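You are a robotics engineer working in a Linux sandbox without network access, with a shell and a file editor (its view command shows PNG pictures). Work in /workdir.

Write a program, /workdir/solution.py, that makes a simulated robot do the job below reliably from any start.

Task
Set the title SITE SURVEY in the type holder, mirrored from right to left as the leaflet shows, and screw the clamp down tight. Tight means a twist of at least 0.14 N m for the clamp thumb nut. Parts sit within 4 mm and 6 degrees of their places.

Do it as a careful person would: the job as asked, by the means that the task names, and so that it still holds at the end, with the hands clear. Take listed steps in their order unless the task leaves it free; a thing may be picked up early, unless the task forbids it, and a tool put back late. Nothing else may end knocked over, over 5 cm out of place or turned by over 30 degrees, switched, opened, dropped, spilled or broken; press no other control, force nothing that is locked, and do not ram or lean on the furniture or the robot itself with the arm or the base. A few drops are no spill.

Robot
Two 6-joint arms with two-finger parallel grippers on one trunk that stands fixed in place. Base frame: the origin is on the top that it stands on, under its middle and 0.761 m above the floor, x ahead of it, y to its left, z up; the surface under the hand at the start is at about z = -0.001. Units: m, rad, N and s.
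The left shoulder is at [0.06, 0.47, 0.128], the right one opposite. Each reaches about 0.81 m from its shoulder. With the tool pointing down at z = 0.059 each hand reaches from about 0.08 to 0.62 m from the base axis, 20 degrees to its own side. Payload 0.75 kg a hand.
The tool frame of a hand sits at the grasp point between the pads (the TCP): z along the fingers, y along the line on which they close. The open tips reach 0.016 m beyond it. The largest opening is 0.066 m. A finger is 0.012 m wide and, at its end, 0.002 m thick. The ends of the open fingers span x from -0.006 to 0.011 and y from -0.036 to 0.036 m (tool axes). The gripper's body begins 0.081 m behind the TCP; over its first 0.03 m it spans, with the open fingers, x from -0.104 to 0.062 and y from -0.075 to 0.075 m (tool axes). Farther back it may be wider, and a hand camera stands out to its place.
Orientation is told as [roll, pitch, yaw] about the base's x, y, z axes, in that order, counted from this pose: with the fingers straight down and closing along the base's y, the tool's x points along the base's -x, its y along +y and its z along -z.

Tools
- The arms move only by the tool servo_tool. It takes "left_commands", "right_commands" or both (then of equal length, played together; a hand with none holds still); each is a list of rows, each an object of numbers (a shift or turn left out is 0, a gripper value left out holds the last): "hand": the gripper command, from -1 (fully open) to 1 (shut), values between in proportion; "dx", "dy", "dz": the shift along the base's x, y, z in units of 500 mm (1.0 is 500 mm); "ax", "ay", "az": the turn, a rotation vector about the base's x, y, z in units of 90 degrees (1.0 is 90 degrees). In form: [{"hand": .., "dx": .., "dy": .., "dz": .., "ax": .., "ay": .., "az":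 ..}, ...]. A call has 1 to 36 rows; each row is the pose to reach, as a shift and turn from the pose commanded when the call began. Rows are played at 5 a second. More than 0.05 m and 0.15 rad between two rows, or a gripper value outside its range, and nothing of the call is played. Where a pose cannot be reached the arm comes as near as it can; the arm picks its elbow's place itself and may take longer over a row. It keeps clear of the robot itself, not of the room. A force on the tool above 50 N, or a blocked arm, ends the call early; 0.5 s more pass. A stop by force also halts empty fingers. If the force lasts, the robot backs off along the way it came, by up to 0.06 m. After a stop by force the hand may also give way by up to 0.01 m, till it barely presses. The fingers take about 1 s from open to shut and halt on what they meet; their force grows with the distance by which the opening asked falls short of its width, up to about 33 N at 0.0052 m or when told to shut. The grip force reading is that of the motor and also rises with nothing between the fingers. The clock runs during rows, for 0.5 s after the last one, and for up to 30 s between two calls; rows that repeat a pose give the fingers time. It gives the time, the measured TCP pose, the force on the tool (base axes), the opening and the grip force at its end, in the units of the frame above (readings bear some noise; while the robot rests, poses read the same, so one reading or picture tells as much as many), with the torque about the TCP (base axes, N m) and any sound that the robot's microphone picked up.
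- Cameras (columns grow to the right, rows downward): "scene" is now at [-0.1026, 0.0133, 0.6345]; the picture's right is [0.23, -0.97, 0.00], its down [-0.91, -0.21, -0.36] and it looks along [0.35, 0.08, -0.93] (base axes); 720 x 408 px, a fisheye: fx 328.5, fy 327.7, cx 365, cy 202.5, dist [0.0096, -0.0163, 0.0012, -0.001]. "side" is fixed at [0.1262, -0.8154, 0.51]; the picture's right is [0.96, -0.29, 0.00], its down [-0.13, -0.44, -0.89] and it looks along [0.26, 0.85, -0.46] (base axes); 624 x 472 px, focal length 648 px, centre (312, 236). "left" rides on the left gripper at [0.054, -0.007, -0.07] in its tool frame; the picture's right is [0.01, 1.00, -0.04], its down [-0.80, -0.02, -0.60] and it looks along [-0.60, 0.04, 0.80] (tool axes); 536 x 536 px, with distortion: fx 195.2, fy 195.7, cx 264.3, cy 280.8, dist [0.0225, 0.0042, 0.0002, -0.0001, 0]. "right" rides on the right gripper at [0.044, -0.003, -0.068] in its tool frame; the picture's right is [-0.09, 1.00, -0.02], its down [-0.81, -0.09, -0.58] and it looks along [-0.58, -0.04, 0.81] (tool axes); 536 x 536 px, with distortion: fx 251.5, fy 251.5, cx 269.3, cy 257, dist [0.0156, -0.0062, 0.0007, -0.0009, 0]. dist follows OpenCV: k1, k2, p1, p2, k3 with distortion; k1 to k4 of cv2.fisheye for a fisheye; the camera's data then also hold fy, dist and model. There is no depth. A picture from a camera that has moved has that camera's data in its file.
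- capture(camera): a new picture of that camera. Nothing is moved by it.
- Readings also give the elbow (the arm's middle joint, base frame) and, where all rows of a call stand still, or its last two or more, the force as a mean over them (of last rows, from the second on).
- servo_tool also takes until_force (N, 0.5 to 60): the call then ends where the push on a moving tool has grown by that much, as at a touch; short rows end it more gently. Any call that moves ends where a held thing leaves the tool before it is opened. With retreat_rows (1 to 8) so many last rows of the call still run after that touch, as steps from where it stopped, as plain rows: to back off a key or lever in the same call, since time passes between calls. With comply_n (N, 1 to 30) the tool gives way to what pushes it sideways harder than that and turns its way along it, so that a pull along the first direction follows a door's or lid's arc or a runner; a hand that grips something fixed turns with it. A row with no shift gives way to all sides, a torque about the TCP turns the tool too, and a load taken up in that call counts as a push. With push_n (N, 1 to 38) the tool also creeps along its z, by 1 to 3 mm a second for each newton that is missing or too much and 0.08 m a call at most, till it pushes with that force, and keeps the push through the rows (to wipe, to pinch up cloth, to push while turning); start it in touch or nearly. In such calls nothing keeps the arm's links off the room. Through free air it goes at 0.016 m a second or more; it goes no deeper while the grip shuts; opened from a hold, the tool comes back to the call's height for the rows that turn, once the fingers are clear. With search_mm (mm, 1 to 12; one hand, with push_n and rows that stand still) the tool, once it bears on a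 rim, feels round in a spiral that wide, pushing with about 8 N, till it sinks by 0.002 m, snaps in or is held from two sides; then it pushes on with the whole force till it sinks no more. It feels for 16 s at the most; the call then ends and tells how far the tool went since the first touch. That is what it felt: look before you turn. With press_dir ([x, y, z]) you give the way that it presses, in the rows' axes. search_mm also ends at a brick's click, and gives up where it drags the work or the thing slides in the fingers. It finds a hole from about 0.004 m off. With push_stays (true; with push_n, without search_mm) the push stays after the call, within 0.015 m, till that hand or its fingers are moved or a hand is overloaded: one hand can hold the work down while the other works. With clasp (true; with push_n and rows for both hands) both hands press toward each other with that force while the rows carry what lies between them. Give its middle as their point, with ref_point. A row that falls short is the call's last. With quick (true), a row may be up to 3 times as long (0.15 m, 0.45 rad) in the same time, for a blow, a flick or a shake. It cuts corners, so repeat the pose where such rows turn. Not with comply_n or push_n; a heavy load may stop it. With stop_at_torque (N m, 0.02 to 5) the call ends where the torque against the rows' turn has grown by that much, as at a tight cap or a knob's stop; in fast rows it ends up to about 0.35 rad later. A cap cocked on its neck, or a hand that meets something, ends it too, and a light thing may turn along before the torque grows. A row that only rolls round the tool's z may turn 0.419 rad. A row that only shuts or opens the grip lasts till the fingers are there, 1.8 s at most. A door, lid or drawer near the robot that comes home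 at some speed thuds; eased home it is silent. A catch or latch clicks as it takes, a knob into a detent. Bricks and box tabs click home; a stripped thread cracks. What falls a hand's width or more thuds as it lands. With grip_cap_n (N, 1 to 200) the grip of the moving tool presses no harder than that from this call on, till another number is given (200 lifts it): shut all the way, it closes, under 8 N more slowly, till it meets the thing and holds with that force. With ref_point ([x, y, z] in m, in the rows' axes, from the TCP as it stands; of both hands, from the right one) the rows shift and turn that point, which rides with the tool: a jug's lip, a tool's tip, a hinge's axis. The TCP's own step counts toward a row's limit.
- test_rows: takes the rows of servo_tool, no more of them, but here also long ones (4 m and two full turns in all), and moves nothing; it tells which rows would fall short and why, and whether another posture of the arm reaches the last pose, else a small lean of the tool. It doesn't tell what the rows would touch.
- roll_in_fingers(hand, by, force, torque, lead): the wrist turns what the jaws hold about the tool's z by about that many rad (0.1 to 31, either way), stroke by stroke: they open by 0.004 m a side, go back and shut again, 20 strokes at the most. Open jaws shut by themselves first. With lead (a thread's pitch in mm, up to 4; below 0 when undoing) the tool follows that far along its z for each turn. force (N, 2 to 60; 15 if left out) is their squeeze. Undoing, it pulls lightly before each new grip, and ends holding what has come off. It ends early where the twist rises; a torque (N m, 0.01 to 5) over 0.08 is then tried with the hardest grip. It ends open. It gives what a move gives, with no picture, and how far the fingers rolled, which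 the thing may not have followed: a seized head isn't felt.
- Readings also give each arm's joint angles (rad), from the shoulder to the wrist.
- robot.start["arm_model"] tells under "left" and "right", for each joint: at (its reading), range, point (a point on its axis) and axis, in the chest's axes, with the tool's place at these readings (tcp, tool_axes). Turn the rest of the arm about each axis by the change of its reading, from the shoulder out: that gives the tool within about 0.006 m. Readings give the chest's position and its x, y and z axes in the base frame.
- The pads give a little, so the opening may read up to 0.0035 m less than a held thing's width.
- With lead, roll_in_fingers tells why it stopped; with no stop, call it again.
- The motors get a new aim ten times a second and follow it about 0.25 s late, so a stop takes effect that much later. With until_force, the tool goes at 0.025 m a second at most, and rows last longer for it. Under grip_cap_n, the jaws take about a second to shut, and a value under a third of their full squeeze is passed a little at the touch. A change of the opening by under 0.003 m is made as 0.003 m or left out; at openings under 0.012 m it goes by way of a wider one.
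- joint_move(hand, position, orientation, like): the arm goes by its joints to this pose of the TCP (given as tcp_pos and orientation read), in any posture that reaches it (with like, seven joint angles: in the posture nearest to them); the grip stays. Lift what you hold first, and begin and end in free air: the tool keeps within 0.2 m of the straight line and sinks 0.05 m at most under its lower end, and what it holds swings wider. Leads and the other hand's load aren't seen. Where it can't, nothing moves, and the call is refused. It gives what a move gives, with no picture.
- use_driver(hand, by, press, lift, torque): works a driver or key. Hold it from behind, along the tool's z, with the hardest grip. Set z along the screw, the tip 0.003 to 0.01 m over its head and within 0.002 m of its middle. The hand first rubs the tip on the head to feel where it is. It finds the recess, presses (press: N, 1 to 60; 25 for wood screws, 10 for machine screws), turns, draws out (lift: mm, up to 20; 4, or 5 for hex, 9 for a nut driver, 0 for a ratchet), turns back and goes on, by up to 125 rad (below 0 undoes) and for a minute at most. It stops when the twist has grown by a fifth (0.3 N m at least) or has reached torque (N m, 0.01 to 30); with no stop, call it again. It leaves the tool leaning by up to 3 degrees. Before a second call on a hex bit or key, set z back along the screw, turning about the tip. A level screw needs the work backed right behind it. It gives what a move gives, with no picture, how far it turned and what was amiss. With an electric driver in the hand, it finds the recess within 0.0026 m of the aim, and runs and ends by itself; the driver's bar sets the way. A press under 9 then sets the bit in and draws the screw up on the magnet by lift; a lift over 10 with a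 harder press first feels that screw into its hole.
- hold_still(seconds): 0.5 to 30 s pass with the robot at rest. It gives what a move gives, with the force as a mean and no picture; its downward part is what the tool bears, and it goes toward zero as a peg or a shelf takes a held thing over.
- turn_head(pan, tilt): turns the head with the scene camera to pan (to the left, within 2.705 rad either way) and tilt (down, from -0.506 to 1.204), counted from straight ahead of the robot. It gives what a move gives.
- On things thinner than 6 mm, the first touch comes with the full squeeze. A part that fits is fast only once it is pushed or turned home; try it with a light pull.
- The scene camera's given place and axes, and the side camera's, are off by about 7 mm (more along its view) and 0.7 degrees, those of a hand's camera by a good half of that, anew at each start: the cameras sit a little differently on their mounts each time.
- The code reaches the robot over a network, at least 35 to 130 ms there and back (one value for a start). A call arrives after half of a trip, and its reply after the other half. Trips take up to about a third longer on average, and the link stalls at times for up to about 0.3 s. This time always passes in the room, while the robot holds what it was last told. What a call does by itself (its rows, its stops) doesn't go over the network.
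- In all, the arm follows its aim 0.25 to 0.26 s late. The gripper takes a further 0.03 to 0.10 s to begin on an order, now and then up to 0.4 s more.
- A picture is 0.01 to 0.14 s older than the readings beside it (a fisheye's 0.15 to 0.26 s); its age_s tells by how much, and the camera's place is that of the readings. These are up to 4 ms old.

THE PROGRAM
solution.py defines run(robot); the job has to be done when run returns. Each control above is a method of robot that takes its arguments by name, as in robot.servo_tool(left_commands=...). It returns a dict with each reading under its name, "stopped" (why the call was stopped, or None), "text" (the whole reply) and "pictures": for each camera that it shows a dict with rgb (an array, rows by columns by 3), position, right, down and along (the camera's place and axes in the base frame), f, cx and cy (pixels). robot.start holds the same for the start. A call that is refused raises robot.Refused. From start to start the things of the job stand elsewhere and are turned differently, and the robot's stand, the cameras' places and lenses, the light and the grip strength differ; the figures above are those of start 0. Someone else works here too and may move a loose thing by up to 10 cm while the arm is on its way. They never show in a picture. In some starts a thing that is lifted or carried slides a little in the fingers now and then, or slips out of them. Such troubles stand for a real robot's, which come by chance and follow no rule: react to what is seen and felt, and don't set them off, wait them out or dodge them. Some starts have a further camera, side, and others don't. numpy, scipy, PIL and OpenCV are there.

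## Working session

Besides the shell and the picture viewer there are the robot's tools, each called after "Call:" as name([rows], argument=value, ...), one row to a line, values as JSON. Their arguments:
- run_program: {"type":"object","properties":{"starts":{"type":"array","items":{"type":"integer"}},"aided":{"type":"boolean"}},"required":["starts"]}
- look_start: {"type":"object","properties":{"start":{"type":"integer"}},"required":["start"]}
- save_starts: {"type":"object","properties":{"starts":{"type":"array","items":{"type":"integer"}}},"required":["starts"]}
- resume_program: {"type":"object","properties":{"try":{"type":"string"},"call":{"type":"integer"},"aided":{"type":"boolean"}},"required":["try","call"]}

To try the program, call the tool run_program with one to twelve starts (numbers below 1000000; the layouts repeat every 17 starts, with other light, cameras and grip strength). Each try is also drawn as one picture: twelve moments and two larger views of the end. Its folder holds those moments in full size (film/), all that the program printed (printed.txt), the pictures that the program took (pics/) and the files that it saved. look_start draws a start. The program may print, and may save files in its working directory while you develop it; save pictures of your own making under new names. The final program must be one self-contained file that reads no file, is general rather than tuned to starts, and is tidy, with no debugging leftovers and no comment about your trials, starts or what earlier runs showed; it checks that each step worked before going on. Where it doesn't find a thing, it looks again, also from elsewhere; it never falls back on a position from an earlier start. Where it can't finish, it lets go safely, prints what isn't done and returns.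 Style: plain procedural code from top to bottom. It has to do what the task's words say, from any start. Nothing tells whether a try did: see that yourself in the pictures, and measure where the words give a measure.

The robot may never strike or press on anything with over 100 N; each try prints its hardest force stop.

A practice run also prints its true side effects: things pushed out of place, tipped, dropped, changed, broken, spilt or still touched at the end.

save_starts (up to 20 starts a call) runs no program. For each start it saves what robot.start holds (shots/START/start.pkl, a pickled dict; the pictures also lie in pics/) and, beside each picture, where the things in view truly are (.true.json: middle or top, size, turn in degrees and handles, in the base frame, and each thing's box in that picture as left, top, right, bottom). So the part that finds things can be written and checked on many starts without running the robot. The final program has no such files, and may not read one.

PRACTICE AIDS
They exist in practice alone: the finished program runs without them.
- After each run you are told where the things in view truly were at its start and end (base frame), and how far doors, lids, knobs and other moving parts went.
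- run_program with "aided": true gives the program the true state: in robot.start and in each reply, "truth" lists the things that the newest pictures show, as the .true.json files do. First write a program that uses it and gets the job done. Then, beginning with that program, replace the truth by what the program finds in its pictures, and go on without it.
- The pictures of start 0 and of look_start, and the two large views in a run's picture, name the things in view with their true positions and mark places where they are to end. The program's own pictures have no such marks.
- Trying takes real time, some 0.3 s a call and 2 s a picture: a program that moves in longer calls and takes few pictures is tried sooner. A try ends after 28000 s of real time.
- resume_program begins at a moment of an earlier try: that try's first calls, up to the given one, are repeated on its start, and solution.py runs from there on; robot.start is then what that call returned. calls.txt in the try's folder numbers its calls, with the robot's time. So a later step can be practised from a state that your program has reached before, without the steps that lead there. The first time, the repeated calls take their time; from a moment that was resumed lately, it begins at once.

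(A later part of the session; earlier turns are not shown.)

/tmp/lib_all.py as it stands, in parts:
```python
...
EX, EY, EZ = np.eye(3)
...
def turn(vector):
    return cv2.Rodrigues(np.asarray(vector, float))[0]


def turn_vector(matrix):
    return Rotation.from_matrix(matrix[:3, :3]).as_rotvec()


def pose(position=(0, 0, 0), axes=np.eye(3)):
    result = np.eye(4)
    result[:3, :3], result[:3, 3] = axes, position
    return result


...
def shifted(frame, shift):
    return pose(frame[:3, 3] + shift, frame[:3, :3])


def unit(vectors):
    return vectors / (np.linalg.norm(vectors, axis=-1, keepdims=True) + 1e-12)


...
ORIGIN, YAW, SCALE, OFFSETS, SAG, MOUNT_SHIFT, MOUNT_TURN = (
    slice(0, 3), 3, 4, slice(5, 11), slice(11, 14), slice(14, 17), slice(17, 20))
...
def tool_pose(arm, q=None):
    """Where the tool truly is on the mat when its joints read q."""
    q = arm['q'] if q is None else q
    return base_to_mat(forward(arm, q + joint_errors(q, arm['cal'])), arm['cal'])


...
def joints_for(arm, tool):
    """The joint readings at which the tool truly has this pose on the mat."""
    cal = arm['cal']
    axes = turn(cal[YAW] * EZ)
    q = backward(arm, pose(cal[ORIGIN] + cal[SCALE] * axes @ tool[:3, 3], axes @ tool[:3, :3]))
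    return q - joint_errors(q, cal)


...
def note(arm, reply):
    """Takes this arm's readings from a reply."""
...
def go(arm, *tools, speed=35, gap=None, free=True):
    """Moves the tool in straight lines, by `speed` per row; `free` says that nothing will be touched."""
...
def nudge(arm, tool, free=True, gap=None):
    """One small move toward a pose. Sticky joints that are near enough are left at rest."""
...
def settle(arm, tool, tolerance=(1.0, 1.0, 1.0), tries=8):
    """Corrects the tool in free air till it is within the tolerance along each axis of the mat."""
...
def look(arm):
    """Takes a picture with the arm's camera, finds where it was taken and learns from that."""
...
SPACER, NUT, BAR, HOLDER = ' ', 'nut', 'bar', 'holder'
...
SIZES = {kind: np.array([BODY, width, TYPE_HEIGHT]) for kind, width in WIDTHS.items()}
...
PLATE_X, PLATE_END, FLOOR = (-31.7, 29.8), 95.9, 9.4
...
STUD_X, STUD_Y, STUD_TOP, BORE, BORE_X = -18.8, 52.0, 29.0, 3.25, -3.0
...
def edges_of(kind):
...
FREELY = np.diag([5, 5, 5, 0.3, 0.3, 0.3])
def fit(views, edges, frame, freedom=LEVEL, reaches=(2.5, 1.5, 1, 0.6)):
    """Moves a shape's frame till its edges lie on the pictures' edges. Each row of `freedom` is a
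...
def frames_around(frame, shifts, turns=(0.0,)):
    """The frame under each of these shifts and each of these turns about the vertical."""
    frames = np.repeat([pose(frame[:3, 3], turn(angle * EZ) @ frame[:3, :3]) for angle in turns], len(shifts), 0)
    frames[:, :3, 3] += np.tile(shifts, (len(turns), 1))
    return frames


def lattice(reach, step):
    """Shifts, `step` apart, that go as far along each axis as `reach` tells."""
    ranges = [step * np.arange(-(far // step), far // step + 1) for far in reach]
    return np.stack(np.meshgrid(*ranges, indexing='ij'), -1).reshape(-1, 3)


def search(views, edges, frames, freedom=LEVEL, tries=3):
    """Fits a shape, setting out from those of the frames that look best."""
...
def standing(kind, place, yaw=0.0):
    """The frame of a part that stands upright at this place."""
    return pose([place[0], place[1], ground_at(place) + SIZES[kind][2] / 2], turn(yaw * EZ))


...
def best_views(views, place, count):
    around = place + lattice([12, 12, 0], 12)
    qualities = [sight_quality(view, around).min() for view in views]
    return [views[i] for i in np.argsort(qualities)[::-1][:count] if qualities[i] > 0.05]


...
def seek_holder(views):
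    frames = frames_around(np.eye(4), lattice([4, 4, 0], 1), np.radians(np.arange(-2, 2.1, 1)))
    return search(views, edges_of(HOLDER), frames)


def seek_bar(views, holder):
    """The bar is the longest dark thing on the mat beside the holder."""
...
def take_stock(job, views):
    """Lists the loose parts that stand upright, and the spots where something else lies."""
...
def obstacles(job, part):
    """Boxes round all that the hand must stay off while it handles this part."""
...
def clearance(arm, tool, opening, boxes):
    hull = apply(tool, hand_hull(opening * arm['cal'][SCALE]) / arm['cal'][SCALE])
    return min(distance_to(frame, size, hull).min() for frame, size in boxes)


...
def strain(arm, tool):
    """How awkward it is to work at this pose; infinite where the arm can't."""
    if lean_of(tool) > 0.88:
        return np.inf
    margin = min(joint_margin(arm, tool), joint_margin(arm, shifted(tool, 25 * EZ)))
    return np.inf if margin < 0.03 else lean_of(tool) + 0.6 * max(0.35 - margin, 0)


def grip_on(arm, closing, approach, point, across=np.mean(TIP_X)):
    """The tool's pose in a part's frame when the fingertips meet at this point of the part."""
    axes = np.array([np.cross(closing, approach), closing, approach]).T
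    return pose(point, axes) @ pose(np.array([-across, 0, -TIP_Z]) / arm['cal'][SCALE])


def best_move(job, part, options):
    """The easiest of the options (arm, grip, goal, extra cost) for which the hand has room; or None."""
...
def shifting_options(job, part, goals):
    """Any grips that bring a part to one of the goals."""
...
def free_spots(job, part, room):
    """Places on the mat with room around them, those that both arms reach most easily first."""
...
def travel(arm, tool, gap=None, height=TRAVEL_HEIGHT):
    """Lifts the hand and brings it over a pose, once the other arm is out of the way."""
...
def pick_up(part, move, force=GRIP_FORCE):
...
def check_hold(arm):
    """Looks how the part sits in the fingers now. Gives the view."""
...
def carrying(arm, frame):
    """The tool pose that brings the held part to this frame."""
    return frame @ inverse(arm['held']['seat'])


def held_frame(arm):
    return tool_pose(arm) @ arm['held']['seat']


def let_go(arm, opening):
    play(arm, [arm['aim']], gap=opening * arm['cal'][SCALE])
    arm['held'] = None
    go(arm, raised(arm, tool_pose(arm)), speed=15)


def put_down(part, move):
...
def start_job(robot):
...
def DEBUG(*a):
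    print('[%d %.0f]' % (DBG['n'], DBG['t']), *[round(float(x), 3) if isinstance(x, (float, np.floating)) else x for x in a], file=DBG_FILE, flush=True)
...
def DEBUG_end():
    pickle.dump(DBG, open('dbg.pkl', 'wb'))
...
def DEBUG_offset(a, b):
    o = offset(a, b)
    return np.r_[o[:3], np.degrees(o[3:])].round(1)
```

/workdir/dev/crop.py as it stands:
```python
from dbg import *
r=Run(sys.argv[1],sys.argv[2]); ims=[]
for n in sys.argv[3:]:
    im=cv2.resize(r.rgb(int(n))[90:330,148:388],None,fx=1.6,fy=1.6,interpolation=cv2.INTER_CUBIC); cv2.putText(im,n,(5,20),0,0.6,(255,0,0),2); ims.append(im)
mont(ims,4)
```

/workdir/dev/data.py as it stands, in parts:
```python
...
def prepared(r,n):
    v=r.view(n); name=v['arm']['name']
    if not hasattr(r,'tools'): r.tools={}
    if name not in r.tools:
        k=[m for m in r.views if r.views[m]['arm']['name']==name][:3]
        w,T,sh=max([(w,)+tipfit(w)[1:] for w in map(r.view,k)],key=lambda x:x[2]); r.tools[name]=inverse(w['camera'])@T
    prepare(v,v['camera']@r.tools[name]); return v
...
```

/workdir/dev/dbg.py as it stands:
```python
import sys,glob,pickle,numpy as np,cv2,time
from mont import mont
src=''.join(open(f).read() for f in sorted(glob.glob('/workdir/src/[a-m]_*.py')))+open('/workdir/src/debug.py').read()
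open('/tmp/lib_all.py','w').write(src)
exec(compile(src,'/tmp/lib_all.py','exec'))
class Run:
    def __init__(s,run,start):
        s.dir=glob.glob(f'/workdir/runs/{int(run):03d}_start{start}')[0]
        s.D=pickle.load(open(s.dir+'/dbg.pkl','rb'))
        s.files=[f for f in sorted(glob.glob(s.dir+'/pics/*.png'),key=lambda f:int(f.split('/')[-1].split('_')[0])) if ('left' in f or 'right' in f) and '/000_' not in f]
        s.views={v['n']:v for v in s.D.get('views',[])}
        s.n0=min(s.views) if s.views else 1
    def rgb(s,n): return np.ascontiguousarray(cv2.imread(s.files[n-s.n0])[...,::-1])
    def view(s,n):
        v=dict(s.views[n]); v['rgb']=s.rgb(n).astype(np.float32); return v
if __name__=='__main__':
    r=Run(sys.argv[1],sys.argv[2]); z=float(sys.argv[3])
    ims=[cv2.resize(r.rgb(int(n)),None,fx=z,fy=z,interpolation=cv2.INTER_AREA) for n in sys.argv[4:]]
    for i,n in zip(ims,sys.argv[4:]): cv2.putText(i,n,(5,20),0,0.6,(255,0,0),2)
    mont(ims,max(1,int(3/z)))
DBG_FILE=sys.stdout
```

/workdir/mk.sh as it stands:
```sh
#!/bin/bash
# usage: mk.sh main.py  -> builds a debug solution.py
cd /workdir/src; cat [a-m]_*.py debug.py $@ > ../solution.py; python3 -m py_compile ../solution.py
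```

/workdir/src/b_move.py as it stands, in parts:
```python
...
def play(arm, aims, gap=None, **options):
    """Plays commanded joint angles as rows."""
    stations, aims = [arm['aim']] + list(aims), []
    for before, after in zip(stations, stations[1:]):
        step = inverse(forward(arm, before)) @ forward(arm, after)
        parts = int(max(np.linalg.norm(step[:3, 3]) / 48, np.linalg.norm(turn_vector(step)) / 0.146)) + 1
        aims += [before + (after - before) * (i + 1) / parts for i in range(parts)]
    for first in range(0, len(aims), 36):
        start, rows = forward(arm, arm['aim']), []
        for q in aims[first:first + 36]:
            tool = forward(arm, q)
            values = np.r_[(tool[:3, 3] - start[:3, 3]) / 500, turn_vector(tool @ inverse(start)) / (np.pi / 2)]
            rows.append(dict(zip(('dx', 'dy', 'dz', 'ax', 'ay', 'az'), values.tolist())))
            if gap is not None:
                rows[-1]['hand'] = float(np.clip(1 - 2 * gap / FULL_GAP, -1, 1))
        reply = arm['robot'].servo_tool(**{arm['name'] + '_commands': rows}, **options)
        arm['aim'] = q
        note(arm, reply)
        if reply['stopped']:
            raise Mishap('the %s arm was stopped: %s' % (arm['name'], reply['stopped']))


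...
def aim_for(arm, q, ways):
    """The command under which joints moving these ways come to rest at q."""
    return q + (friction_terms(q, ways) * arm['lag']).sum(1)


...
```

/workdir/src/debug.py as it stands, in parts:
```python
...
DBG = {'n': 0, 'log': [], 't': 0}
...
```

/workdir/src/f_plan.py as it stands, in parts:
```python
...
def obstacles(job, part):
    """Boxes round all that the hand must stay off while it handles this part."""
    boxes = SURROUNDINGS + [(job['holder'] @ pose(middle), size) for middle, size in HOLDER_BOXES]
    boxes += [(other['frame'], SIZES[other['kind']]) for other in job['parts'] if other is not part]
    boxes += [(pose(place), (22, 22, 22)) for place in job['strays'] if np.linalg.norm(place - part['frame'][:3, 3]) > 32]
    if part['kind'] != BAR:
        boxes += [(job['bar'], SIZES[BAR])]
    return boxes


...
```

View /workdir/pics/m.png

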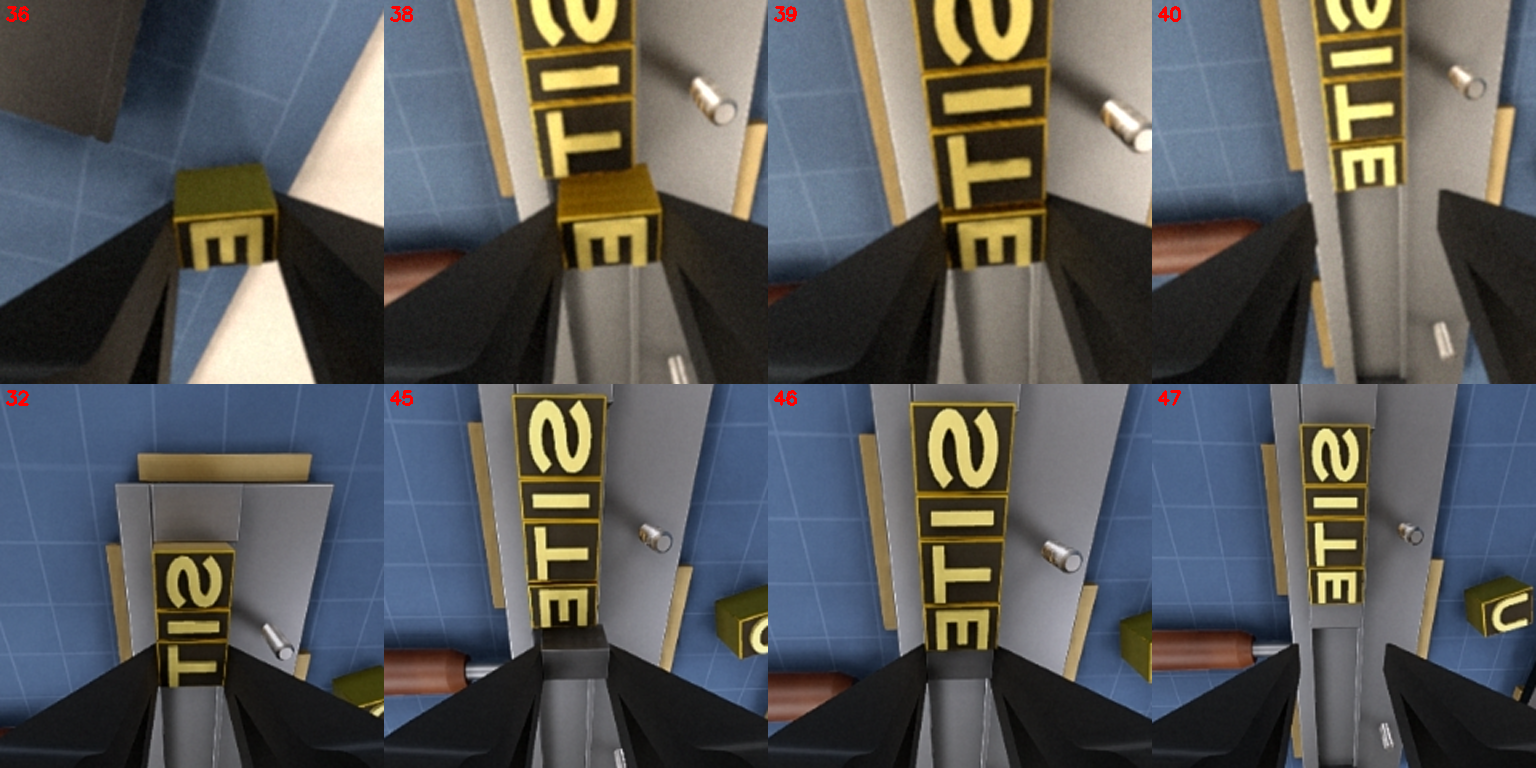

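```bash
cd /workdir && cat > src/h_clamp.py <<'E'
# ---------------------------------------------------------------- the clamp

def bar_seat(job):
    return job['holder'] @ pose([STUD_X - BORE_X, 0, FLOOR + SIZES[BAR][2] / 2])


def lay_bar(job):
    part, goal = {'kind': BAR, 'frame': job['bar']}, bar_seat(job)
    options = [(arm, grip_on(arm, closing, -EZ, 0.5 * EZ), goal, 0) for arm in job['arms'] for closing in (EX, -EX)]
    move = best_move(job, part, options)
    arm = move['arm']
    pick_up(part, move, 200)
    entry = STUD_TOP - FLOOR
    travel(arm, carrying(arm, goal), height=52)
    check_hold(arm)
    go(arm, carrying(arm, shifted(goal, (entry + 8) * EZ)), speed=10)
    check_hold(arm)
    settle(arm, carrying(arm, shifted(goal, (entry + 5) * EZ)), (0.6, 0.6, 2))
    check_hold(arm)
    for z in (1.5, -1.5, -4, -4):
        nudge(arm, carrying(arm, shifted(goal, (entry + z) * EZ)), free=False)
        DEBUG('bar', z, DEBUG_offset(shifted(goal, entry * EZ), held_frame(arm)), arm['reply'][arm['name'] + '_contact_force'])
    check_hold(arm)
    let_go(arm, move['width'] + 3)
    view = look(arm)
    frame, share = fit([view], edges_of(BAR), goal, FREELY)
    DEBUG('BAR', share, DEBUG_offset(goal, frame))
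    job['bar'] = goal


def screw_nut(job, side):
    goal = job['holder'] @ pose([STUD_X, side * STUD_Y, STUD_TOP + SIZES[NUT][2] / 2])
    for _ in range(3):
        nuts = [part for part in job['parts'] if part['kind'] == NUT]
        part = max(nuts, key=lambda nut: side * nut['frame'][1, 3])
        options = [(arm, grip_on(arm, turn(a * EZ) @ EX, -EZ, 3 * EZ, 0), goal @ pose(axes=turn((b - a) * EZ)), 0.01 * a)
                   for arm in job['arms'] for a in np.radians(np.arange(0, 360, 45)) for b in (np.pi / 2,)]
        move = best_move(job, part, options)
        if move:
            break
        for spot in free_spots(job, part, 30):
            move = best_move(job, part, shifting_options(job, part, [standing(NUT, spot)]))
            if move:
                pick_up(part, move)
                put_down(part, move)
                break
    arm = move['arm']
    goal = move['goal']
    pick_up(part, move)
    travel(arm, carrying(arm, goal))
    check_hold(arm)
    go(arm, carrying(arm, shifted(goal, 3 * EZ)), speed=10)
    check_hold(arm)
    settle(arm, carrying(arm, shifted(goal, 2 * EZ)), (0.5, 0.5, 1.2))
    for z in (-2, -4, -6, -8):
        nudge(arm, carrying(arm, shifted(goal, z * EZ)), free=False)
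        DEBUG('nut', z, DEBUG_offset(goal, held_frame(arm)), arm['reply'][arm['name'] + '_contact_force'])
        if held_frame(arm)[2, 3] > goal[2, 3] + z + 3.5:
            break
    check_hold(arm)
    for k in range(6):
        note(arm, arm['robot'].roll_in_fingers(hand=arm['name'], by=6.28, force=15, torque=0.25, lead=1.0))
        DEBUG('roll', DEBUG_offset(goal, held_frame(arm)), arm['gap'], arm['reply'][arm['name'] + '_torque'])
        view = look(arm)
        DEBUG([(t['centre'], t['yaw'], t['tilt']) for t in arm['robot'].capture(camera=arm['name']).get('truth', []) if 'nut' in t['name']])
    job['parts'] = [other for other in job['parts'] if other is not part]


E
cat > src/x_t2.py <<'E'
def run(robot):
    try:
        job = start_job(robot)
        lay_bar(job)
        screw_nut(job, 1)
    finally:
        DEBUG_end()
E
cat > lg <<'E'
#!/bin/bash
# lg RUN START [grep pattern]
grep -v '\] grid\|\] anchor\|\] tips\|\] cal\|\] mat' /workdir/runs/$(printf %03d $1)_start$2/log.txt | sed 's/  */ /g; s/\[ /[/g; s/ \]/]/g; s/-0\. /0 /g; s/\. / /g' | grep -a "${3:-.}" | cut -c1-${W:-220}
E
chmod +x lg; ./mk.sh x_t2.py
```

```text
(no output)
```

Call:
run_program(starts=[0], aided=true)

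```text
start 0: the program crashed; ended at 34 s after 30 calls; force stops 0; side effects: none; picture: runs/012_start0/film.png
truly, at the start (base frame, m): brass s letter middle [0.383, -0.282, 0.016], turned 154.0 degrees; brass i letter middle [0.362, 0.159, 0.016], turned 36.0 degrees; brass t letter middle [0.437, 0.267, 0.016], turned 73.0 degrees; brass e letter middle [0.226, 0.098, 0.016], turned -64.0 degrees; word spacer middle [0.221, 0.199, 0.014], turned 101.0 degrees; brass s letter middle [0.261, -0.182, 0.016], turned -6.0 degrees; brass u letter middle [0.317, -0.001, 0.016], turned 112.0 degrees; brass r letter middle [0.494, -0.171, 0.016], turned -120.0 degrees; brass v letter middle [0.233, 0.249, 0.016], turned -53.0 degrees; brass e letter middle [0.442, -0.14, 0.016], turned -171.0 degrees; brass y letter middle [0.342, 0.238, 0.016], turned -144.0 degrees; type clamp bar middle [0.269, 0.012, 0.015], turned 91.0 degrees; clamp thumb nut middle [0.271, 0.282, 0.015], turned 47.0 degrees; clamp thumb nut middle [0.458, -0.309, 0.015], turned -178.0 degrees; type holder middle [0.429, 0.025, 0.019], turned -87.0 degrees; type job board middle [0.381, 0.023, 0.005], turned -87.0 degrees
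truly, at the end (base frame, m): brass s letter middle [0.383, -0.282, 0.016], turned 154.0 degrees; brass i letter middle [0.362, 0.159, 0.016], turned 36.0 degrees; brass t letter middle [0.437, 0.267, 0.016], turned 73.0 degrees; brass e letter middle [0.226, 0.098, 0.016], turned -64.0 degrees; word spacer middle [0.221, 0.199, 0.014], turned 101.0 degrees; brass s letter middle [0.261, -0.182, 0.016], turned -6.0 degrees; brass u letter middle [0.317, -0.001, 0.016], turned 112.0 degrees; brass r letter middle [0.494, -0.171, 0.016], turned -120.0 degrees; brass v letter middle [0.233, 0.249, 0.016], turned -53.0 degrees; brass e letter middle [0.442, -0.14, 0.016], turned -171.0 degrees; brass y letter middle [0.342, 0.238, 0.016], turned -144.0 degrees; type clamp bar middle [0.269, 0.012, 0.015], turned 91.0 degrees; clamp thumb nut middle [0.271, 0.282, 0.015], turned 47.0 degrees; clamp thumb nut middle [0.458, -0.309, 0.015], turned -178.0 degrees; brass l letter middle [0.351, -0.251, 0.017], turned -87.0 degrees; appendix page stack edge middle [0.308, 0.522, 0.0], turned to 0.0 degrees (shut 0.0, open 40.0)
truly, parts that move: appendix page stack edge turns from 0 (shut) to 40 (open) degrees: 0 at the start, 0 to 0 on the way, 0 at the end; appendix page stack middle turns from 0 (shut) to 40 (open) degrees: -0 at the start, -0 to -0 on the way, -0 at the end
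Traceback (most recent call last):
  File "solution.py", line 1324, in run
    lay_bar(job)
    ~~~~~~~^^^^^
  File "solution.py", line 1236, in lay_bar
    arm = move['arm']
          ~~~~^^^^^^^
TypeError: 'NoneType' object is not subscriptable
```

```bash
cd /workdir && W=600 ./lg 12 0 | tail -n +3
```

```text
(no output)
```

```bash
cd /workdir && W=900 ./lg 12 0 stock | cut -c330- && cd dev && cat >> data.py <<'E'
def job_of(r):
    V=[prepared(r,n) for n in range(1,13)]; arms=[]
    for name in ('left','right'):
        ns=[n for n in r.views if r.views[n]['arm']['name']==name]; arms.append(r.views[ns[-1]]['arm'])
    job={'arms':arms,'set':[]}
    job['holder'],_=seek_holder(best_views(V,np.zeros(3),4)); job['bar'],_=seek_bar(V,job['holder']); take_stock(job,V); job['views']=V
    return job
E
cat > t20.py <<'E'
from data import *
job=job_of(Run(9,0))
part, goal = {'kind': BAR, 'frame': job['bar']}, bar_seat(job)
B=obstacles(job,part)
for arm in job['arms']:
  for c in (EX,-EX):
    g=grip_on(arm,c,-EZ,.5*EZ)
    for F in (part['frame'],goal): print(strain(arm,F@g),joints_for(arm,F@g),[(i,round(clearance(arm,F@g,37,[b]),1)) for i,b in enumerate(B) if clearance(arm,F@g,37,[b])<4])
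E
python3 t20.py | tail -8
```

```text
104.0, -202.0]), (' ', [-161.0, 329.0])] [[-184.0, 370.0], [-182.0, -264.0], [-182.0, -108.0], [-164.0, -382.0], [-160.0, 382.0], [-152.0, 188.0], [-98.0, -398.0], [-88.0, -2.0], [-40.0, -10.0], [-16.0, 400.0], [16.0, -398.0], [148.0, 380.0], [166.0, -346.0], [166.0, -206.0], [166.0, -158.0], [166.0, 350.0], [170.0, -72.0], [170.0, -20.0], [170.0, 48.0], [170.0, 164.0], [172.0, 100.0], [172.0, 228.0], [172.0, 268.0], [198.0, -110.0], [198.0, 296.0]]
0.06350067975636799 [ 1.17  0.6   1.35 -0.04  1.14  2.71] []
0.0 [ 1.    0.76  1.05 -0.04  1.29 -0.56] [(25, np.float64(-6.1))]
0.0 [ 1.18  0.63  1.31 -0.04  1.16 -0.43] []
0.0 [ 1.    0.73  1.1  -0.04  1.26  2.58] [(25, np.float64(-6.1))]
0.0 [ 1.18  0.71  1.14 -0.03  1.29 -0.39] []
0.0822417937532652 [ 1.02  0.94  0.7  -0.03  1.5   2.56] [(25, np.float64(-6.1))]
0.08865053082302803 [ 1.17  0.69  1.19 -0.03  1.27  2.75] []
0.14584253448803805 [ 1.03  0.98  0.62 -0.03  1.54 -0.58] [(25, np.float64(-6.1))]
```

```bash
cd /workdir && python3 - <<'E'
s=open('src/f_plan.py').read()
s=s.replace("""    boxes += [(pose(place), (22, 22, 22)) for place in job['strays'] if np.linalg.norm(place - part['frame'][:3, 3]) > 32]
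""","")
open('src/f_plan.py','w').write(s)
E
./mk.sh x_t2.py
```

```text
(no output)
```

Call:
run_program(starts=[0], aided=true)

```text
start 0: the program ran to its end; ended at 349 s after 90 calls; force stops 0; side effects: title clamp is still touched; title nut0 is still touched; picture: runs/013_start0/film.png
truly, at the start (base frame, m): brass s letter middle [0.383, -0.282, 0.016], turned 154.0 degrees; brass i letter middle [0.362, 0.159, 0.016], turned 36.0 degrees; brass t letter middle [0.437, 0.267, 0.016], turned 73.0 degrees; brass e letter middle [0.226, 0.098, 0.016], turned -64.0 degrees; word spacer middle [0.221, 0.199, 0.014], turned 101.0 degrees; brass s letter middle [0.261, -0.182, 0.016], turned -6.0 degrees; brass u letter middle [0.317, -0.001, 0.016], turned 112.0 degrees; brass r letter middle [0.494, -0.171, 0.016], turned -120.0 degrees; brass v letter middle [0.233, 0.249, 0.016], turned -53.0 degrees; brass e letter middle [0.442, -0.14, 0.016], turned -171.0 degrees; brass y letter middle [0.342, 0.238, 0.016], turned -144.0 degrees; type clamp bar middle [0.269, 0.012, 0.015], turned 91.0 degrees; clamp thumb nut middle [0.271, 0.282, 0.015], turned 47.0 degrees; clamp thumb nut middle [0.458, -0.309, 0.015], turned -178.0 degrees; type holder middle [0.429, 0.025, 0.019], turned -87.0 degrees; type job board middle [0.381, 0.023, 0.005], turned -87.0 degrees
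truly, at the end (base frame, m): brass s letter middle [0.403, -0.285, 0.016], turned 159.0 degrees; brass i letter middle [0.346, 0.154, 0.016], turned 40.0 degrees; brass t letter middle [0.412, 0.267, 0.016], turned 77.0 degrees; brass e letter middle [0.215, 0.082, 0.016], turned -59.0 degrees; word spacer middle [0.202, 0.182, 0.014], turned 106.0 degrees; brass s letter middle [0.273, -0.195, 0.016], turned -2.0 degrees; brass u letter middle [0.314, -0.009, 0.016], turned 116.0 degrees; brass r letter middle [0.504, -0.165, 0.016], turned -116.0 degrees; brass v letter middle [0.209, 0.232, 0.016], turned -49.0 degrees; brass e letter middle [0.449, -0.139, 0.016], turned -167.0 degrees; brass y letter middle [0.319, 0.23, 0.016], turned -140.0 degrees; type clamp bar middle [0.361, 0.018, 0.019], turned -82.0 degrees; clamp thumb nut middle [0.351, 0.068, 0.037], turned 82.0 degrees; clamp thumb nut middle [0.479, -0.305, 0.015], turned -173.0 degrees; type job board middle [0.376, 0.019, 0.005], turned -82.0 degrees; type holder middle [0.424, 0.026, 0.019], turned -82.0 degrees
truly, parts that move: appendix page stack edge turns from 0 (shut) to 40 (open) degrees: 0 at the start, 0 to 0 on the way, 0 at the end; appendix page stack middle turns from 0 (shut) to 40 (open) degrees: -0 at the start, -0 to -0 on the way, -0 at the end
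```

```bash
cd /workdir && W=600 ./lg 13 0 | tail -n +3
```

```text
[12 34] move 'bar' left cost 0.0 lean [0 0.] opening 46.1 to [-15.81 -0.14 13.4]
[13 45] relocate 'bar' 0.87 [-0.1 -0.1 0 0 0 -0.1]
[14 47] relocate 'bar' 0.904 [-0.1 0.1 0 0 0 0.]
[14 50] gripped 29.119 30.1 33.3
[15 50] seat 0.883 [1.1 0.1 -0.1 -0.2 0.3 0.1] moved [-0.4 -0.1 0 0 0 -0.1]
[16 56] hold 0.775 [0.1 -0.1 -0.1 0 0 0.1] at [-18.6 -0.5 50.1 0.3 0.3 -0.3] gap 28.8
[17 57] hold 0.832 [0.5 0 -0.2 0 -0.1 0.] at [-14.9 -1.9 41.4 0.2 0.1 0.] gap 28.8
[18 60] hold 0.821 [0 0 0 0 0 0.] at [-16 0 36.8 0.5 0.3 0.] gap 28.8
[18 61] bar 1.5 [0.1 0.1 2.2 0.4 0.1 0.] [4.0, -5.6, 1.3]
[18 62] bar -1.5 [-0.3 0 -0.5 0.3 0.1 0.] [2.6, -4.0, 0.8]
[18 63] bar -4 [-0.1 0.4 -3 0.2 0.1 0.1] [2.5, -5.4, 0.9]
[18 63] bar -4 [-0.4 0 -4.2 0 0.3 0.1] [4.1, -6.3, 1.4]
[19 63] hold 0.878 [-0.3 0 0.1 0 0.1 0.] at [-16.4 -0.1 28.8 -0.1 0.3 0.1] gap 28.8
[20 66] BAR 0.641 [-0.5 0.4 1 -0.6 0.4 -0.]
[20 66] move 'nut' left cost 0.0 lean [0 0.] opening 38.0 to [-18.78 51.86 39.]
[21 73] relocate 'nut' 0.934 [0 -0.1 0 0 0 -5.1]
[22 74] relocate 'nut' 0.914 [0 0 0 0 0 4.3]
[22 77] gripped 21.082 22.0 17.6
[23 77] seat 0.924 [1.2 -0.1 0.4 0.6 0.5 -0.4] moved [-0.2 0.3 0 0 0 0.2]
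[24 81] hold 0.89 [0 0 0 0 -0.2 0.] at [-18 51.8 54.2 -0.4 0.1 89.8] gap 20.8
[25 82] hold 0.978 [0 0 0 0 0.1 0.] at [-18.7 51.6 41 0 0.4 89.9] gap 20.8
[25 83] nut -2 [0 0.3 -1.6 0 0.4 -0.1] [-1.4, 4.3, 1.2]
[25 84] nut -4 [-0.3 0 -3 -0.3 0.5 0.1] [2.6, -6.0, 1.0]
[25 85] nut -6 [-0.1 -0.1 -5.1 0 0.3 0.1] [-2.0, 3.1, 3.2]
[25 86] nut -8 [0 -0.1 -5 -0.3 0.1 0.1] [5.5, -7.5, 5.6]
[26 86] hold 0.959 [0 0 0.1 0 -0.1 0.] at [-18.8 51.7 34.4 -0.2 0.2 90.] gap 20.8
[26 120] REPLY None ['fingers rolled: 6.283', 'strokes: 5']
[26 120] roll [1.5 0.1 -6.2 1.4 1.8 -173.2] 33.0 [-0.1, -0.04, 0.08]
[27 120] [([0.359, 0.073, 0.038], 143.0, 0), ([0.458, -0.309, 0.015], -178.0, 0)]
[27 193] REPLY None ['fingers rolled: 1.047', 'strokes: 4']
[27 193] roll [2.6 -3 -28.1 -2.3 -2.3 132.4] 65.5 [0.07, 0.1, -0.08]
[28 193] [([0.359, 0.073, 0.037], 78.0, 0), ([0.458, -0.309, 0.015], -178.0, 0)]
[28 254] REPLY None ['fingers rolled: 0.052', 'strokes: 3']
[28 254] roll [2.9 -8.3 -27.8 -3 -3.8 132.4] 66.0 [-0.03, 0.08, -0.08]
[29 254] [([0.359, 0.073, 0.037], 78.0, 0), ([0.458, -0.309, 0.015], -178.0, 0)]
[29 314] REPLY None ['fingers rolled: 0.052', 'strokes: 3']
[29 314] roll [1.9 -11.6 -34.5 -3.4 -5.9 125.2] 65.8 [-0.1, -0.02, -0.05]
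[30 314] [([0.359, 0.072, 0.037], 78.0, 0), ([0.459, -0.309, 0.015], -178.0, 0)]
[30 340] REPLY the force on the tool changed by as much as was asked; the commanded pose is now the measured one ['stopped: the force on the tool changed by as much as was asked; the commanded pose is now the measured one', 'fingers rolled: 0.0', 'strokes: 0']
[30 340] roll [-0.8 -11.6 -26.3 -1.5 -7.2 125.6] 65.5 [-0.09, -0.05, -0.08]
[31 340] [([0.35, 0.067, 0.037], 83.0, 0), ([0.479, -0.305, 0.015], -173.0, 0)]
[31 349] REPLY the jaws are shut, and hold nothing ['fingers rolled: 0.0', 'strokes: 0', 'stopped: the jaws are shut, and hold nothing']
[31 349] roll [-8.6 -16.3 -25.7 -1.2 -6.7 124.8] 33.0 [-0.16, 0.23, -0.33]
[32 349] [([0.351, 0.068, 0.037], 82.0, 0), ([0.479, -0.305, 0.015], -173.0, 0)]
```

```bash
cd /workdir/dev && python3 crop.py 13 0 15 18 19 20 25 26 27 28; sed -n '68,80p' ../runs/013_start0/calls.txt | cut -c1-200
```

```text
68 83.3 s servo_tool
69 84.1 s servo_tool
70 84.9 s servo_tool
71 85.8 s servo_tool
72 85.9 s capture
73 120.3 s roll_in_fingers
74 120.3 s capture
75 120.5 s capture
76 193.0 s roll_in_fingers
77 193.0 s capture
78 193.2 s capture
79 253.9 s roll_in_fingers
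80 254.0 s capture
```

View /workdir/pics/m.png

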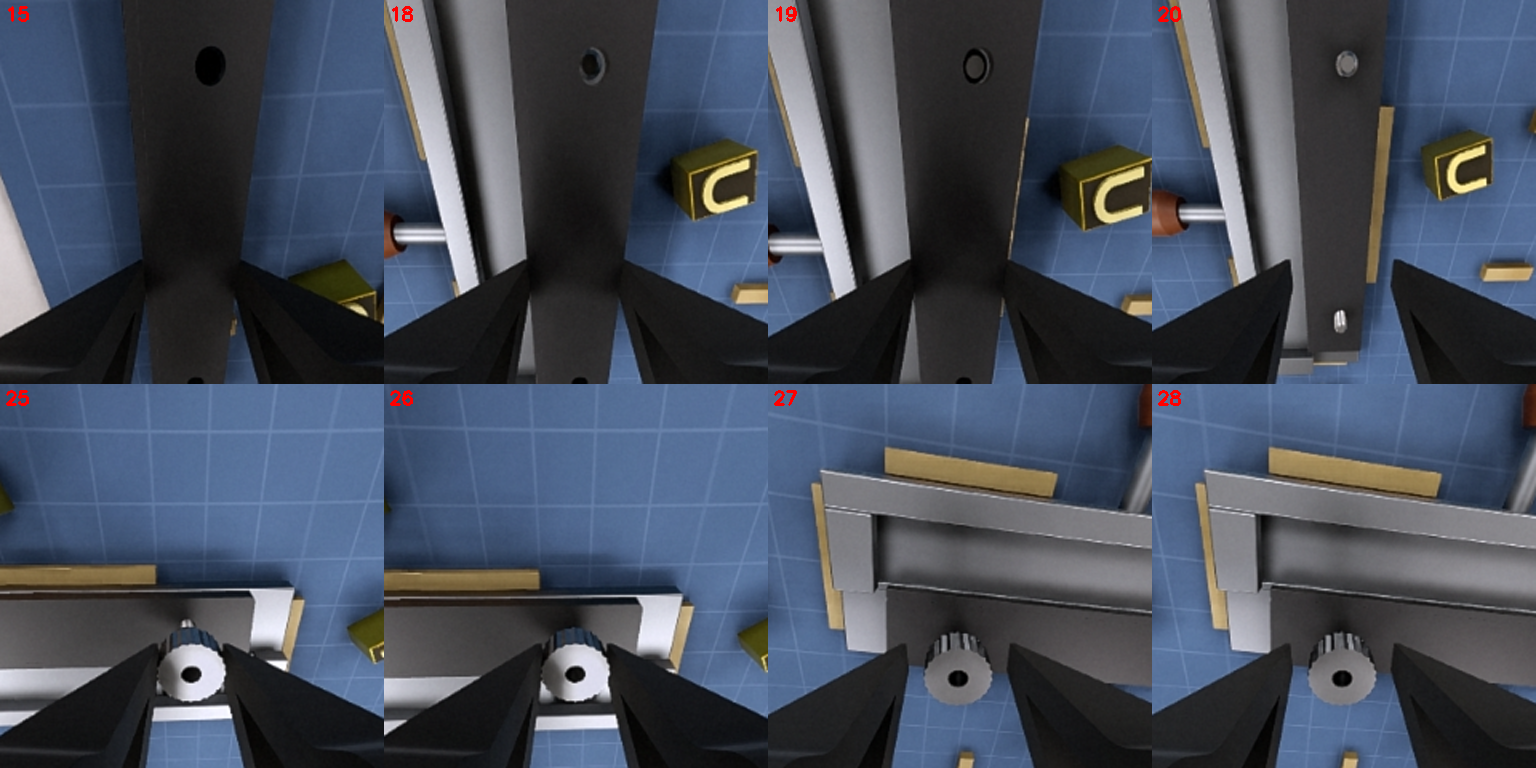

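```bash
cd /workdir && python3 - <<'E'
s=open('src/b_move.py').read()
s=s.replace("""        parts = int(max(np.linalg.norm(step[:3, 3]) / 48, np.linalg.norm(turn_vector(step)) / 0.146)) + 1
""","""        most = 0.41 if np.array_equal(before[:5], after[:5]) else 0.146
        parts = int(max(np.linalg.norm(step[:3, 3]) / 48, max(np.linalg.norm(turn_vector(step)), abs(after[5] - before[5])) / most)) + 1
""")
open('src/b_move.py','w').write(s)
s=open('src/h_clamp.py').read()
a=s.index("    for k in range(6):\n        note(arm, arm['robot'].roll")
s=s[:a]+'''    DEBUG_checkpoint(job)
    job['parts'] = [other for other in job['parts'] if other is not part]
    run_down(job, arm, held_frame(arm), goal)


def roll_to(arm, angle):
    play(arm, [np.r_[arm['aim'][:5], angle]])
    return float(np.dot(arm['reply'][arm['name'] + '_torque'], EZ))


def run_down(job, arm, nut, goal):
    nut = pose(np.r_[goal[:2, 3], nut[2, 3]])
    for k in range(14):
        twist = roll_to(arm, 2.7)
        DEBUG('stroke', twist, 1000 * (arm['aim'][5] - arm['q'][5]), tool_pose(arm)[:3, 3] - nut[:3, 3], arm['gap'])
        play(arm, [arm['aim']], gap=(SIZES[NUT][0] + 5) * arm['cal'][SCALE])
        DEBUG(' open', arm['reply'][arm['name'] + '_torque'][2], 1000 * (arm['aim'][5] - arm['q'][5]), arm['gap'])
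        twist = roll_to(arm, -2.7)
        view = look(arm)
        nut, share = search([view], edges_of(NUT), frames_around(nut, lattice([0, 0, 3], 1)), FREELY[2:3], 1)
        DEBUG(' back', twist, 1000 * (arm['aim'][5] - arm['q'][5]), 'nut', nut[2, 3], share, tool_pose(arm)[:3, 3] - nut[:3, 3], [(t['centre'][2], t['yaw']) for t in DBG['truth'] if 'nut' in t['name'] and t['centre'][2] > 0.025])
        way = tool_pose(arm)[:3, 1]
        settle(arm, pose(nut[:3, 3]) @ grip_on(arm, unit(way * [1, 1, 0]), -EZ, 3.5 * EZ, 0), (0.8, 0.8, 1.0))
        play(arm, [aim_for(arm, arm['q'], np.zeros(6))], gap=0, grip_cap_n=12)


'''
open('src/h_clamp.py','w').write(s)
E
cat >> src/debug.py <<'E'
class DEBUG_Spy:
    def __init__(self, robot): self.robot = robot; DBG.setdefault('calls', 0)
    def __getattr__(self, k):
        f = getattr(self.robot, k)
        if k in ('start', 'Refused'): return f
        def g(**kw):
            DBG['calls'] += 1
            r = f(**kw)
            if k == 'capture':
                DBG['truth'] = r.get('truth', []); DBG.setdefault('truths', {})[DBG['n'] + 1] = DBG['truth']
            return r
        return g
def DEBUG_checkpoint(job):
    robots = [arm.pop('robot') for arm in job['arms']]
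    DBG.setdefault('checkpoints', {})[DBG['calls']] = pickle.dumps(job)
    for arm, robot in zip(job['arms'], robots): arm['robot'] = robot
    DEBUG('checkpoint', DBG['calls'])
def DEBUG_resume(robot):
    import base64
    job = pickle.loads(base64.b64decode(DEBUG_STATE))
    for arm in job['arms']: arm['robot'] = robot
    return job
E
sed -i 's/job = start_job(robot)/job = start_job(DEBUG_Spy(robot))/' src/x_t2.py; ./mk.sh x_t2.py
```

```text
(no output)
```

Call:
run_program(starts=[0], aided=true)

```text
start 0: the program crashed; ended at 104 s after 86 calls; force stops 0; side effects: title nut0 is still touched; picture: runs/014_start0/film.png
truly, at the start (base frame, m): brass s letter middle [0.383, -0.282, 0.016], turned 154.0 degrees; brass i letter middle [0.362, 0.159, 0.016], turned 36.0 degrees; brass t letter middle [0.437, 0.267, 0.016], turned 73.0 degrees; brass e letter middle [0.226, 0.098, 0.016], turned -64.0 degrees; word spacer middle [0.221, 0.199, 0.014], turned 101.0 degrees; brass s letter middle [0.261, -0.182, 0.016], turned -6.0 degrees; brass u letter middle [0.317, -0.001, 0.016], turned 112.0 degrees; brass r letter middle [0.494, -0.171, 0.016], turned -120.0 degrees; brass v letter middle [0.233, 0.249, 0.016], turned -53.0 degrees; brass e letter middle [0.442, -0.14, 0.016], turned -171.0 degrees; brass y letter middle [0.342, 0.238, 0.016], turned -144.0 degrees; type clamp bar middle [0.269, 0.012, 0.015], turned 91.0 degrees; clamp thumb nut middle [0.271, 0.282, 0.015], turned 47.0 degrees; clamp thumb nut middle [0.458, -0.309, 0.015], turned -178.0 degrees; type holder middle [0.429, 0.025, 0.019], turned -87.0 degrees; type job board middle [0.381, 0.023, 0.005], turned -87.0 degrees
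truly, at the end (base frame, m): brass s letter middle [0.383, -0.281, 0.016], turned 154.0 degrees; brass i letter middle [0.362, 0.16, 0.016], turned 36.0 degrees; brass t letter middle [0.438, 0.268, 0.016], turned 73.0 degrees; brass e letter middle [0.226, 0.098, 0.016], turned -64.0 degrees; word spacer middle [0.221, 0.2, 0.014], turned 101.0 degrees; brass s letter middle [0.261, -0.181, 0.016], turned -6.0 degrees; brass u letter middle [0.318, 0.0, 0.016], turned 112.0 degrees; brass r letter middle [0.494, -0.17, 0.016], turned -120.0 degrees; brass v letter middle [0.234, 0.249, 0.016], turned -53.0 degrees; brass e letter middle [0.442, -0.14, 0.016], turned -171.0 degrees; brass y letter middle [0.342, 0.239, 0.016], turned -144.0 degrees; type clamp bar middle [0.365, 0.023, 0.019], turned -87.0 degrees; clamp thumb nut middle [0.36, 0.074, 0.039], turned 113.0 degrees; clamp thumb nut middle [0.458, -0.308, 0.015], turned -178.0 degrees; type holder middle [0.429, 0.027, 0.019], turned -87.0 degrees; type job board middle [0.381, 0.024, 0.005], turned -87.0 degrees
truly, parts that move: appendix page stack edge turns from 0 (shut) to 40 (open) degrees: 0 at the start, 0 to 0 on the way, 0 at the end; appendix page stack middle turns from 0 (shut) to 40 (open) degrees: -0 at the start, -0 to -0 on the way, -0 at the end
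Traceback (most recent call last):
  File "solution.py", line 1365, in run
    screw_nut(job, 1)
    ~~~~~~~~~^^^^^^^^
  File "solution.py", line 1288, in screw_nut
    run_down(job, arm, held_frame(arm), goal)
    ~~~~~~~~^^^^^^^^^^^^^^^^^^^^^^^^^^^^^^^^^
  File "solution.py", line 1299, in run_down
    twist = roll_to(arm, 2.7)
  File "solution.py", line 1292, in roll_to
    play(arm, [np.r_[arm['aim'][:5], angle]])
    ~~~~^^^^^^^^^^^^^^^^^^^^^^^^^^^^^^^^^^^^^
  File "solution.py", line 227, in play
    raise Mishap('the %s arm was stopped: %s' % (arm['name'], reply['stopped']))
<run_path>.Mishap: the left arm was stopped: stopped in row 13 (left hand): the held thing left the tool; the commanded pose is now the measured one
```

```bash
cd /workdir && ./lg 14 0 | tail -n 48
```

```text
[12 34] spacer [0.58, 0.8, 0.84]
[12 34] stock [('E', [-153.0, 84.0]), ('V', [-137.0, 236.0]), ('S', [-133.0, -201.0]), ('nut', [-97.0, 268.0]), ('U', [-66.0, -21.0]), ('L', [-45.0, -275.0]), ('Y', [-27.0, 220.0]), ('S', [-15.0, -309.0]), ('I', [-11.0, 
[12 34] move 'bar' left cost 0.0 lean [0 0.] opening 46.1 to [-15.82 -0.09 13.4]
[13 45] relocate 'bar' 0.886 [-0.1 -0.1 0 0 0 -0.1]
[14 47] relocate 'bar' 0.889 [0 0.1 0 0 0 0.]
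[14 49] gripped 29.151 30.1 32.8
[15 49] seat 0.9 [1.4 0.1 0 0 0.5 -0.1] moved [-0.2 0 0.1 0 0 -0.]
[16 55] hold 0.796 [0.2 -0.1 -0.2 0 -0.1 0.1] at [-16.5 -0.8 49.4 0.2 0.1 0.1] gap 28.8
[17 56] hold 0.814 [0.1 0 -0.1 0 0 0.] at [-15.8 -1.3 42 0 0 0.1] gap 28.8
[18 60] hold 0.826 [0.2 0 0 0 -0.1 0.] at [-16 -0.2 39.1 0.3 0 -0.1] gap 28.8
[18 61] bar 1.5 [-0.4 0.6 -1.9 0.1 -0.2 -0.] [5.8, -7.8, 0.9]
[18 62] bar -1.5 [0.5 -0.6 -1.8 -0.2 -0.3 -0.] [2.4, -3.8, -0.3]
[18 63] bar -4 [-0.3 0.7 -6.3 0.2 0.1 0.] [-6.0, 8.9, -1.1]
[18 64] bar -4 [0.2 -0.2 -6.1 0 0 -0.] [3.9, -5.7, -3.0]
[19 64] hold 0.861 [-0.3 0 0 -0.1 0.1 -0.] at [-15.9 -0.2 27 -0.1 0.2 -0.] gap 28.8
[20 66] BAR 0.634 [-0.1 0.1 0.7 -0.2 0.2 -0.1]
[20 66] move 'nut' left cost 0.0 lean [0 0.] opening 38.0 to [-18.79 51.92 39.]
[21 72] relocate 'nut' 0.931 [0 -0.1 0 0 0 3.8]
[22 74] relocate 'nut' 0.915 [0 0 0 0 0 4.8]
[22 76] gripped 20.78 22.0 17.5
[23 76] seat 0.916 [0.7 -0.1 0.2 0.4 0.9 0.5] moved [0.5 0 0 0 0 -0.1]
[24 81] hold 0.92 [0 0.1 0 0.1 -0.1 0.] at [-16.6 52.8 53.7 -0.2 0 90.2] gap 20.5
[25 82] hold 0.98 [0 0 0 0 0.1 0.] at [-17.5 52.3 40.7 0.1 0.3 90.] gap 20.5
[25 87] nut -2 [-0.4 0.4 -1.9 -0.2 0.3 -0.1] [4.0, -4.2, 0.9]
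[25 87] nut -4 [0.4 -0.3 -2.3 -0.3 0.2 -0.] [-0.9, -0.1, 3.6]
[25 88] nut -6 [0.5 -0.1 -5 -0.2 0.2 -0.] [-4.9, 7.2, 3.4]
[25 89] nut -8 [0.6 -0.1 -5 -0.2 0.2 -0.] [1.9, -2.5, 10.1]
[26 89] hold 0.95 [0 0 0 0 -0.2 0.] at [-18.7 51.7 34.4 -0.2 0.2 89.9] gap 20.3
[26 89] checkpoint 77
[26 91] stroke -0.11 7.433 [0.2 -0.62 17.05] 19.8
[26 92] open -0.05 -0.143 26.7
[27 96] back 0.11 -13.464 nut 34.142 0.803 [0.4 -0.33 14.3] [(0.039, 130.0)]
[27 104] REPLY stopped in row 13 (left hand): the held thing left the tool; the commanded pose is now the measured one ['stopped in row 13 (left hand): the held thing left the tool; the commanded pose is now the measured
```

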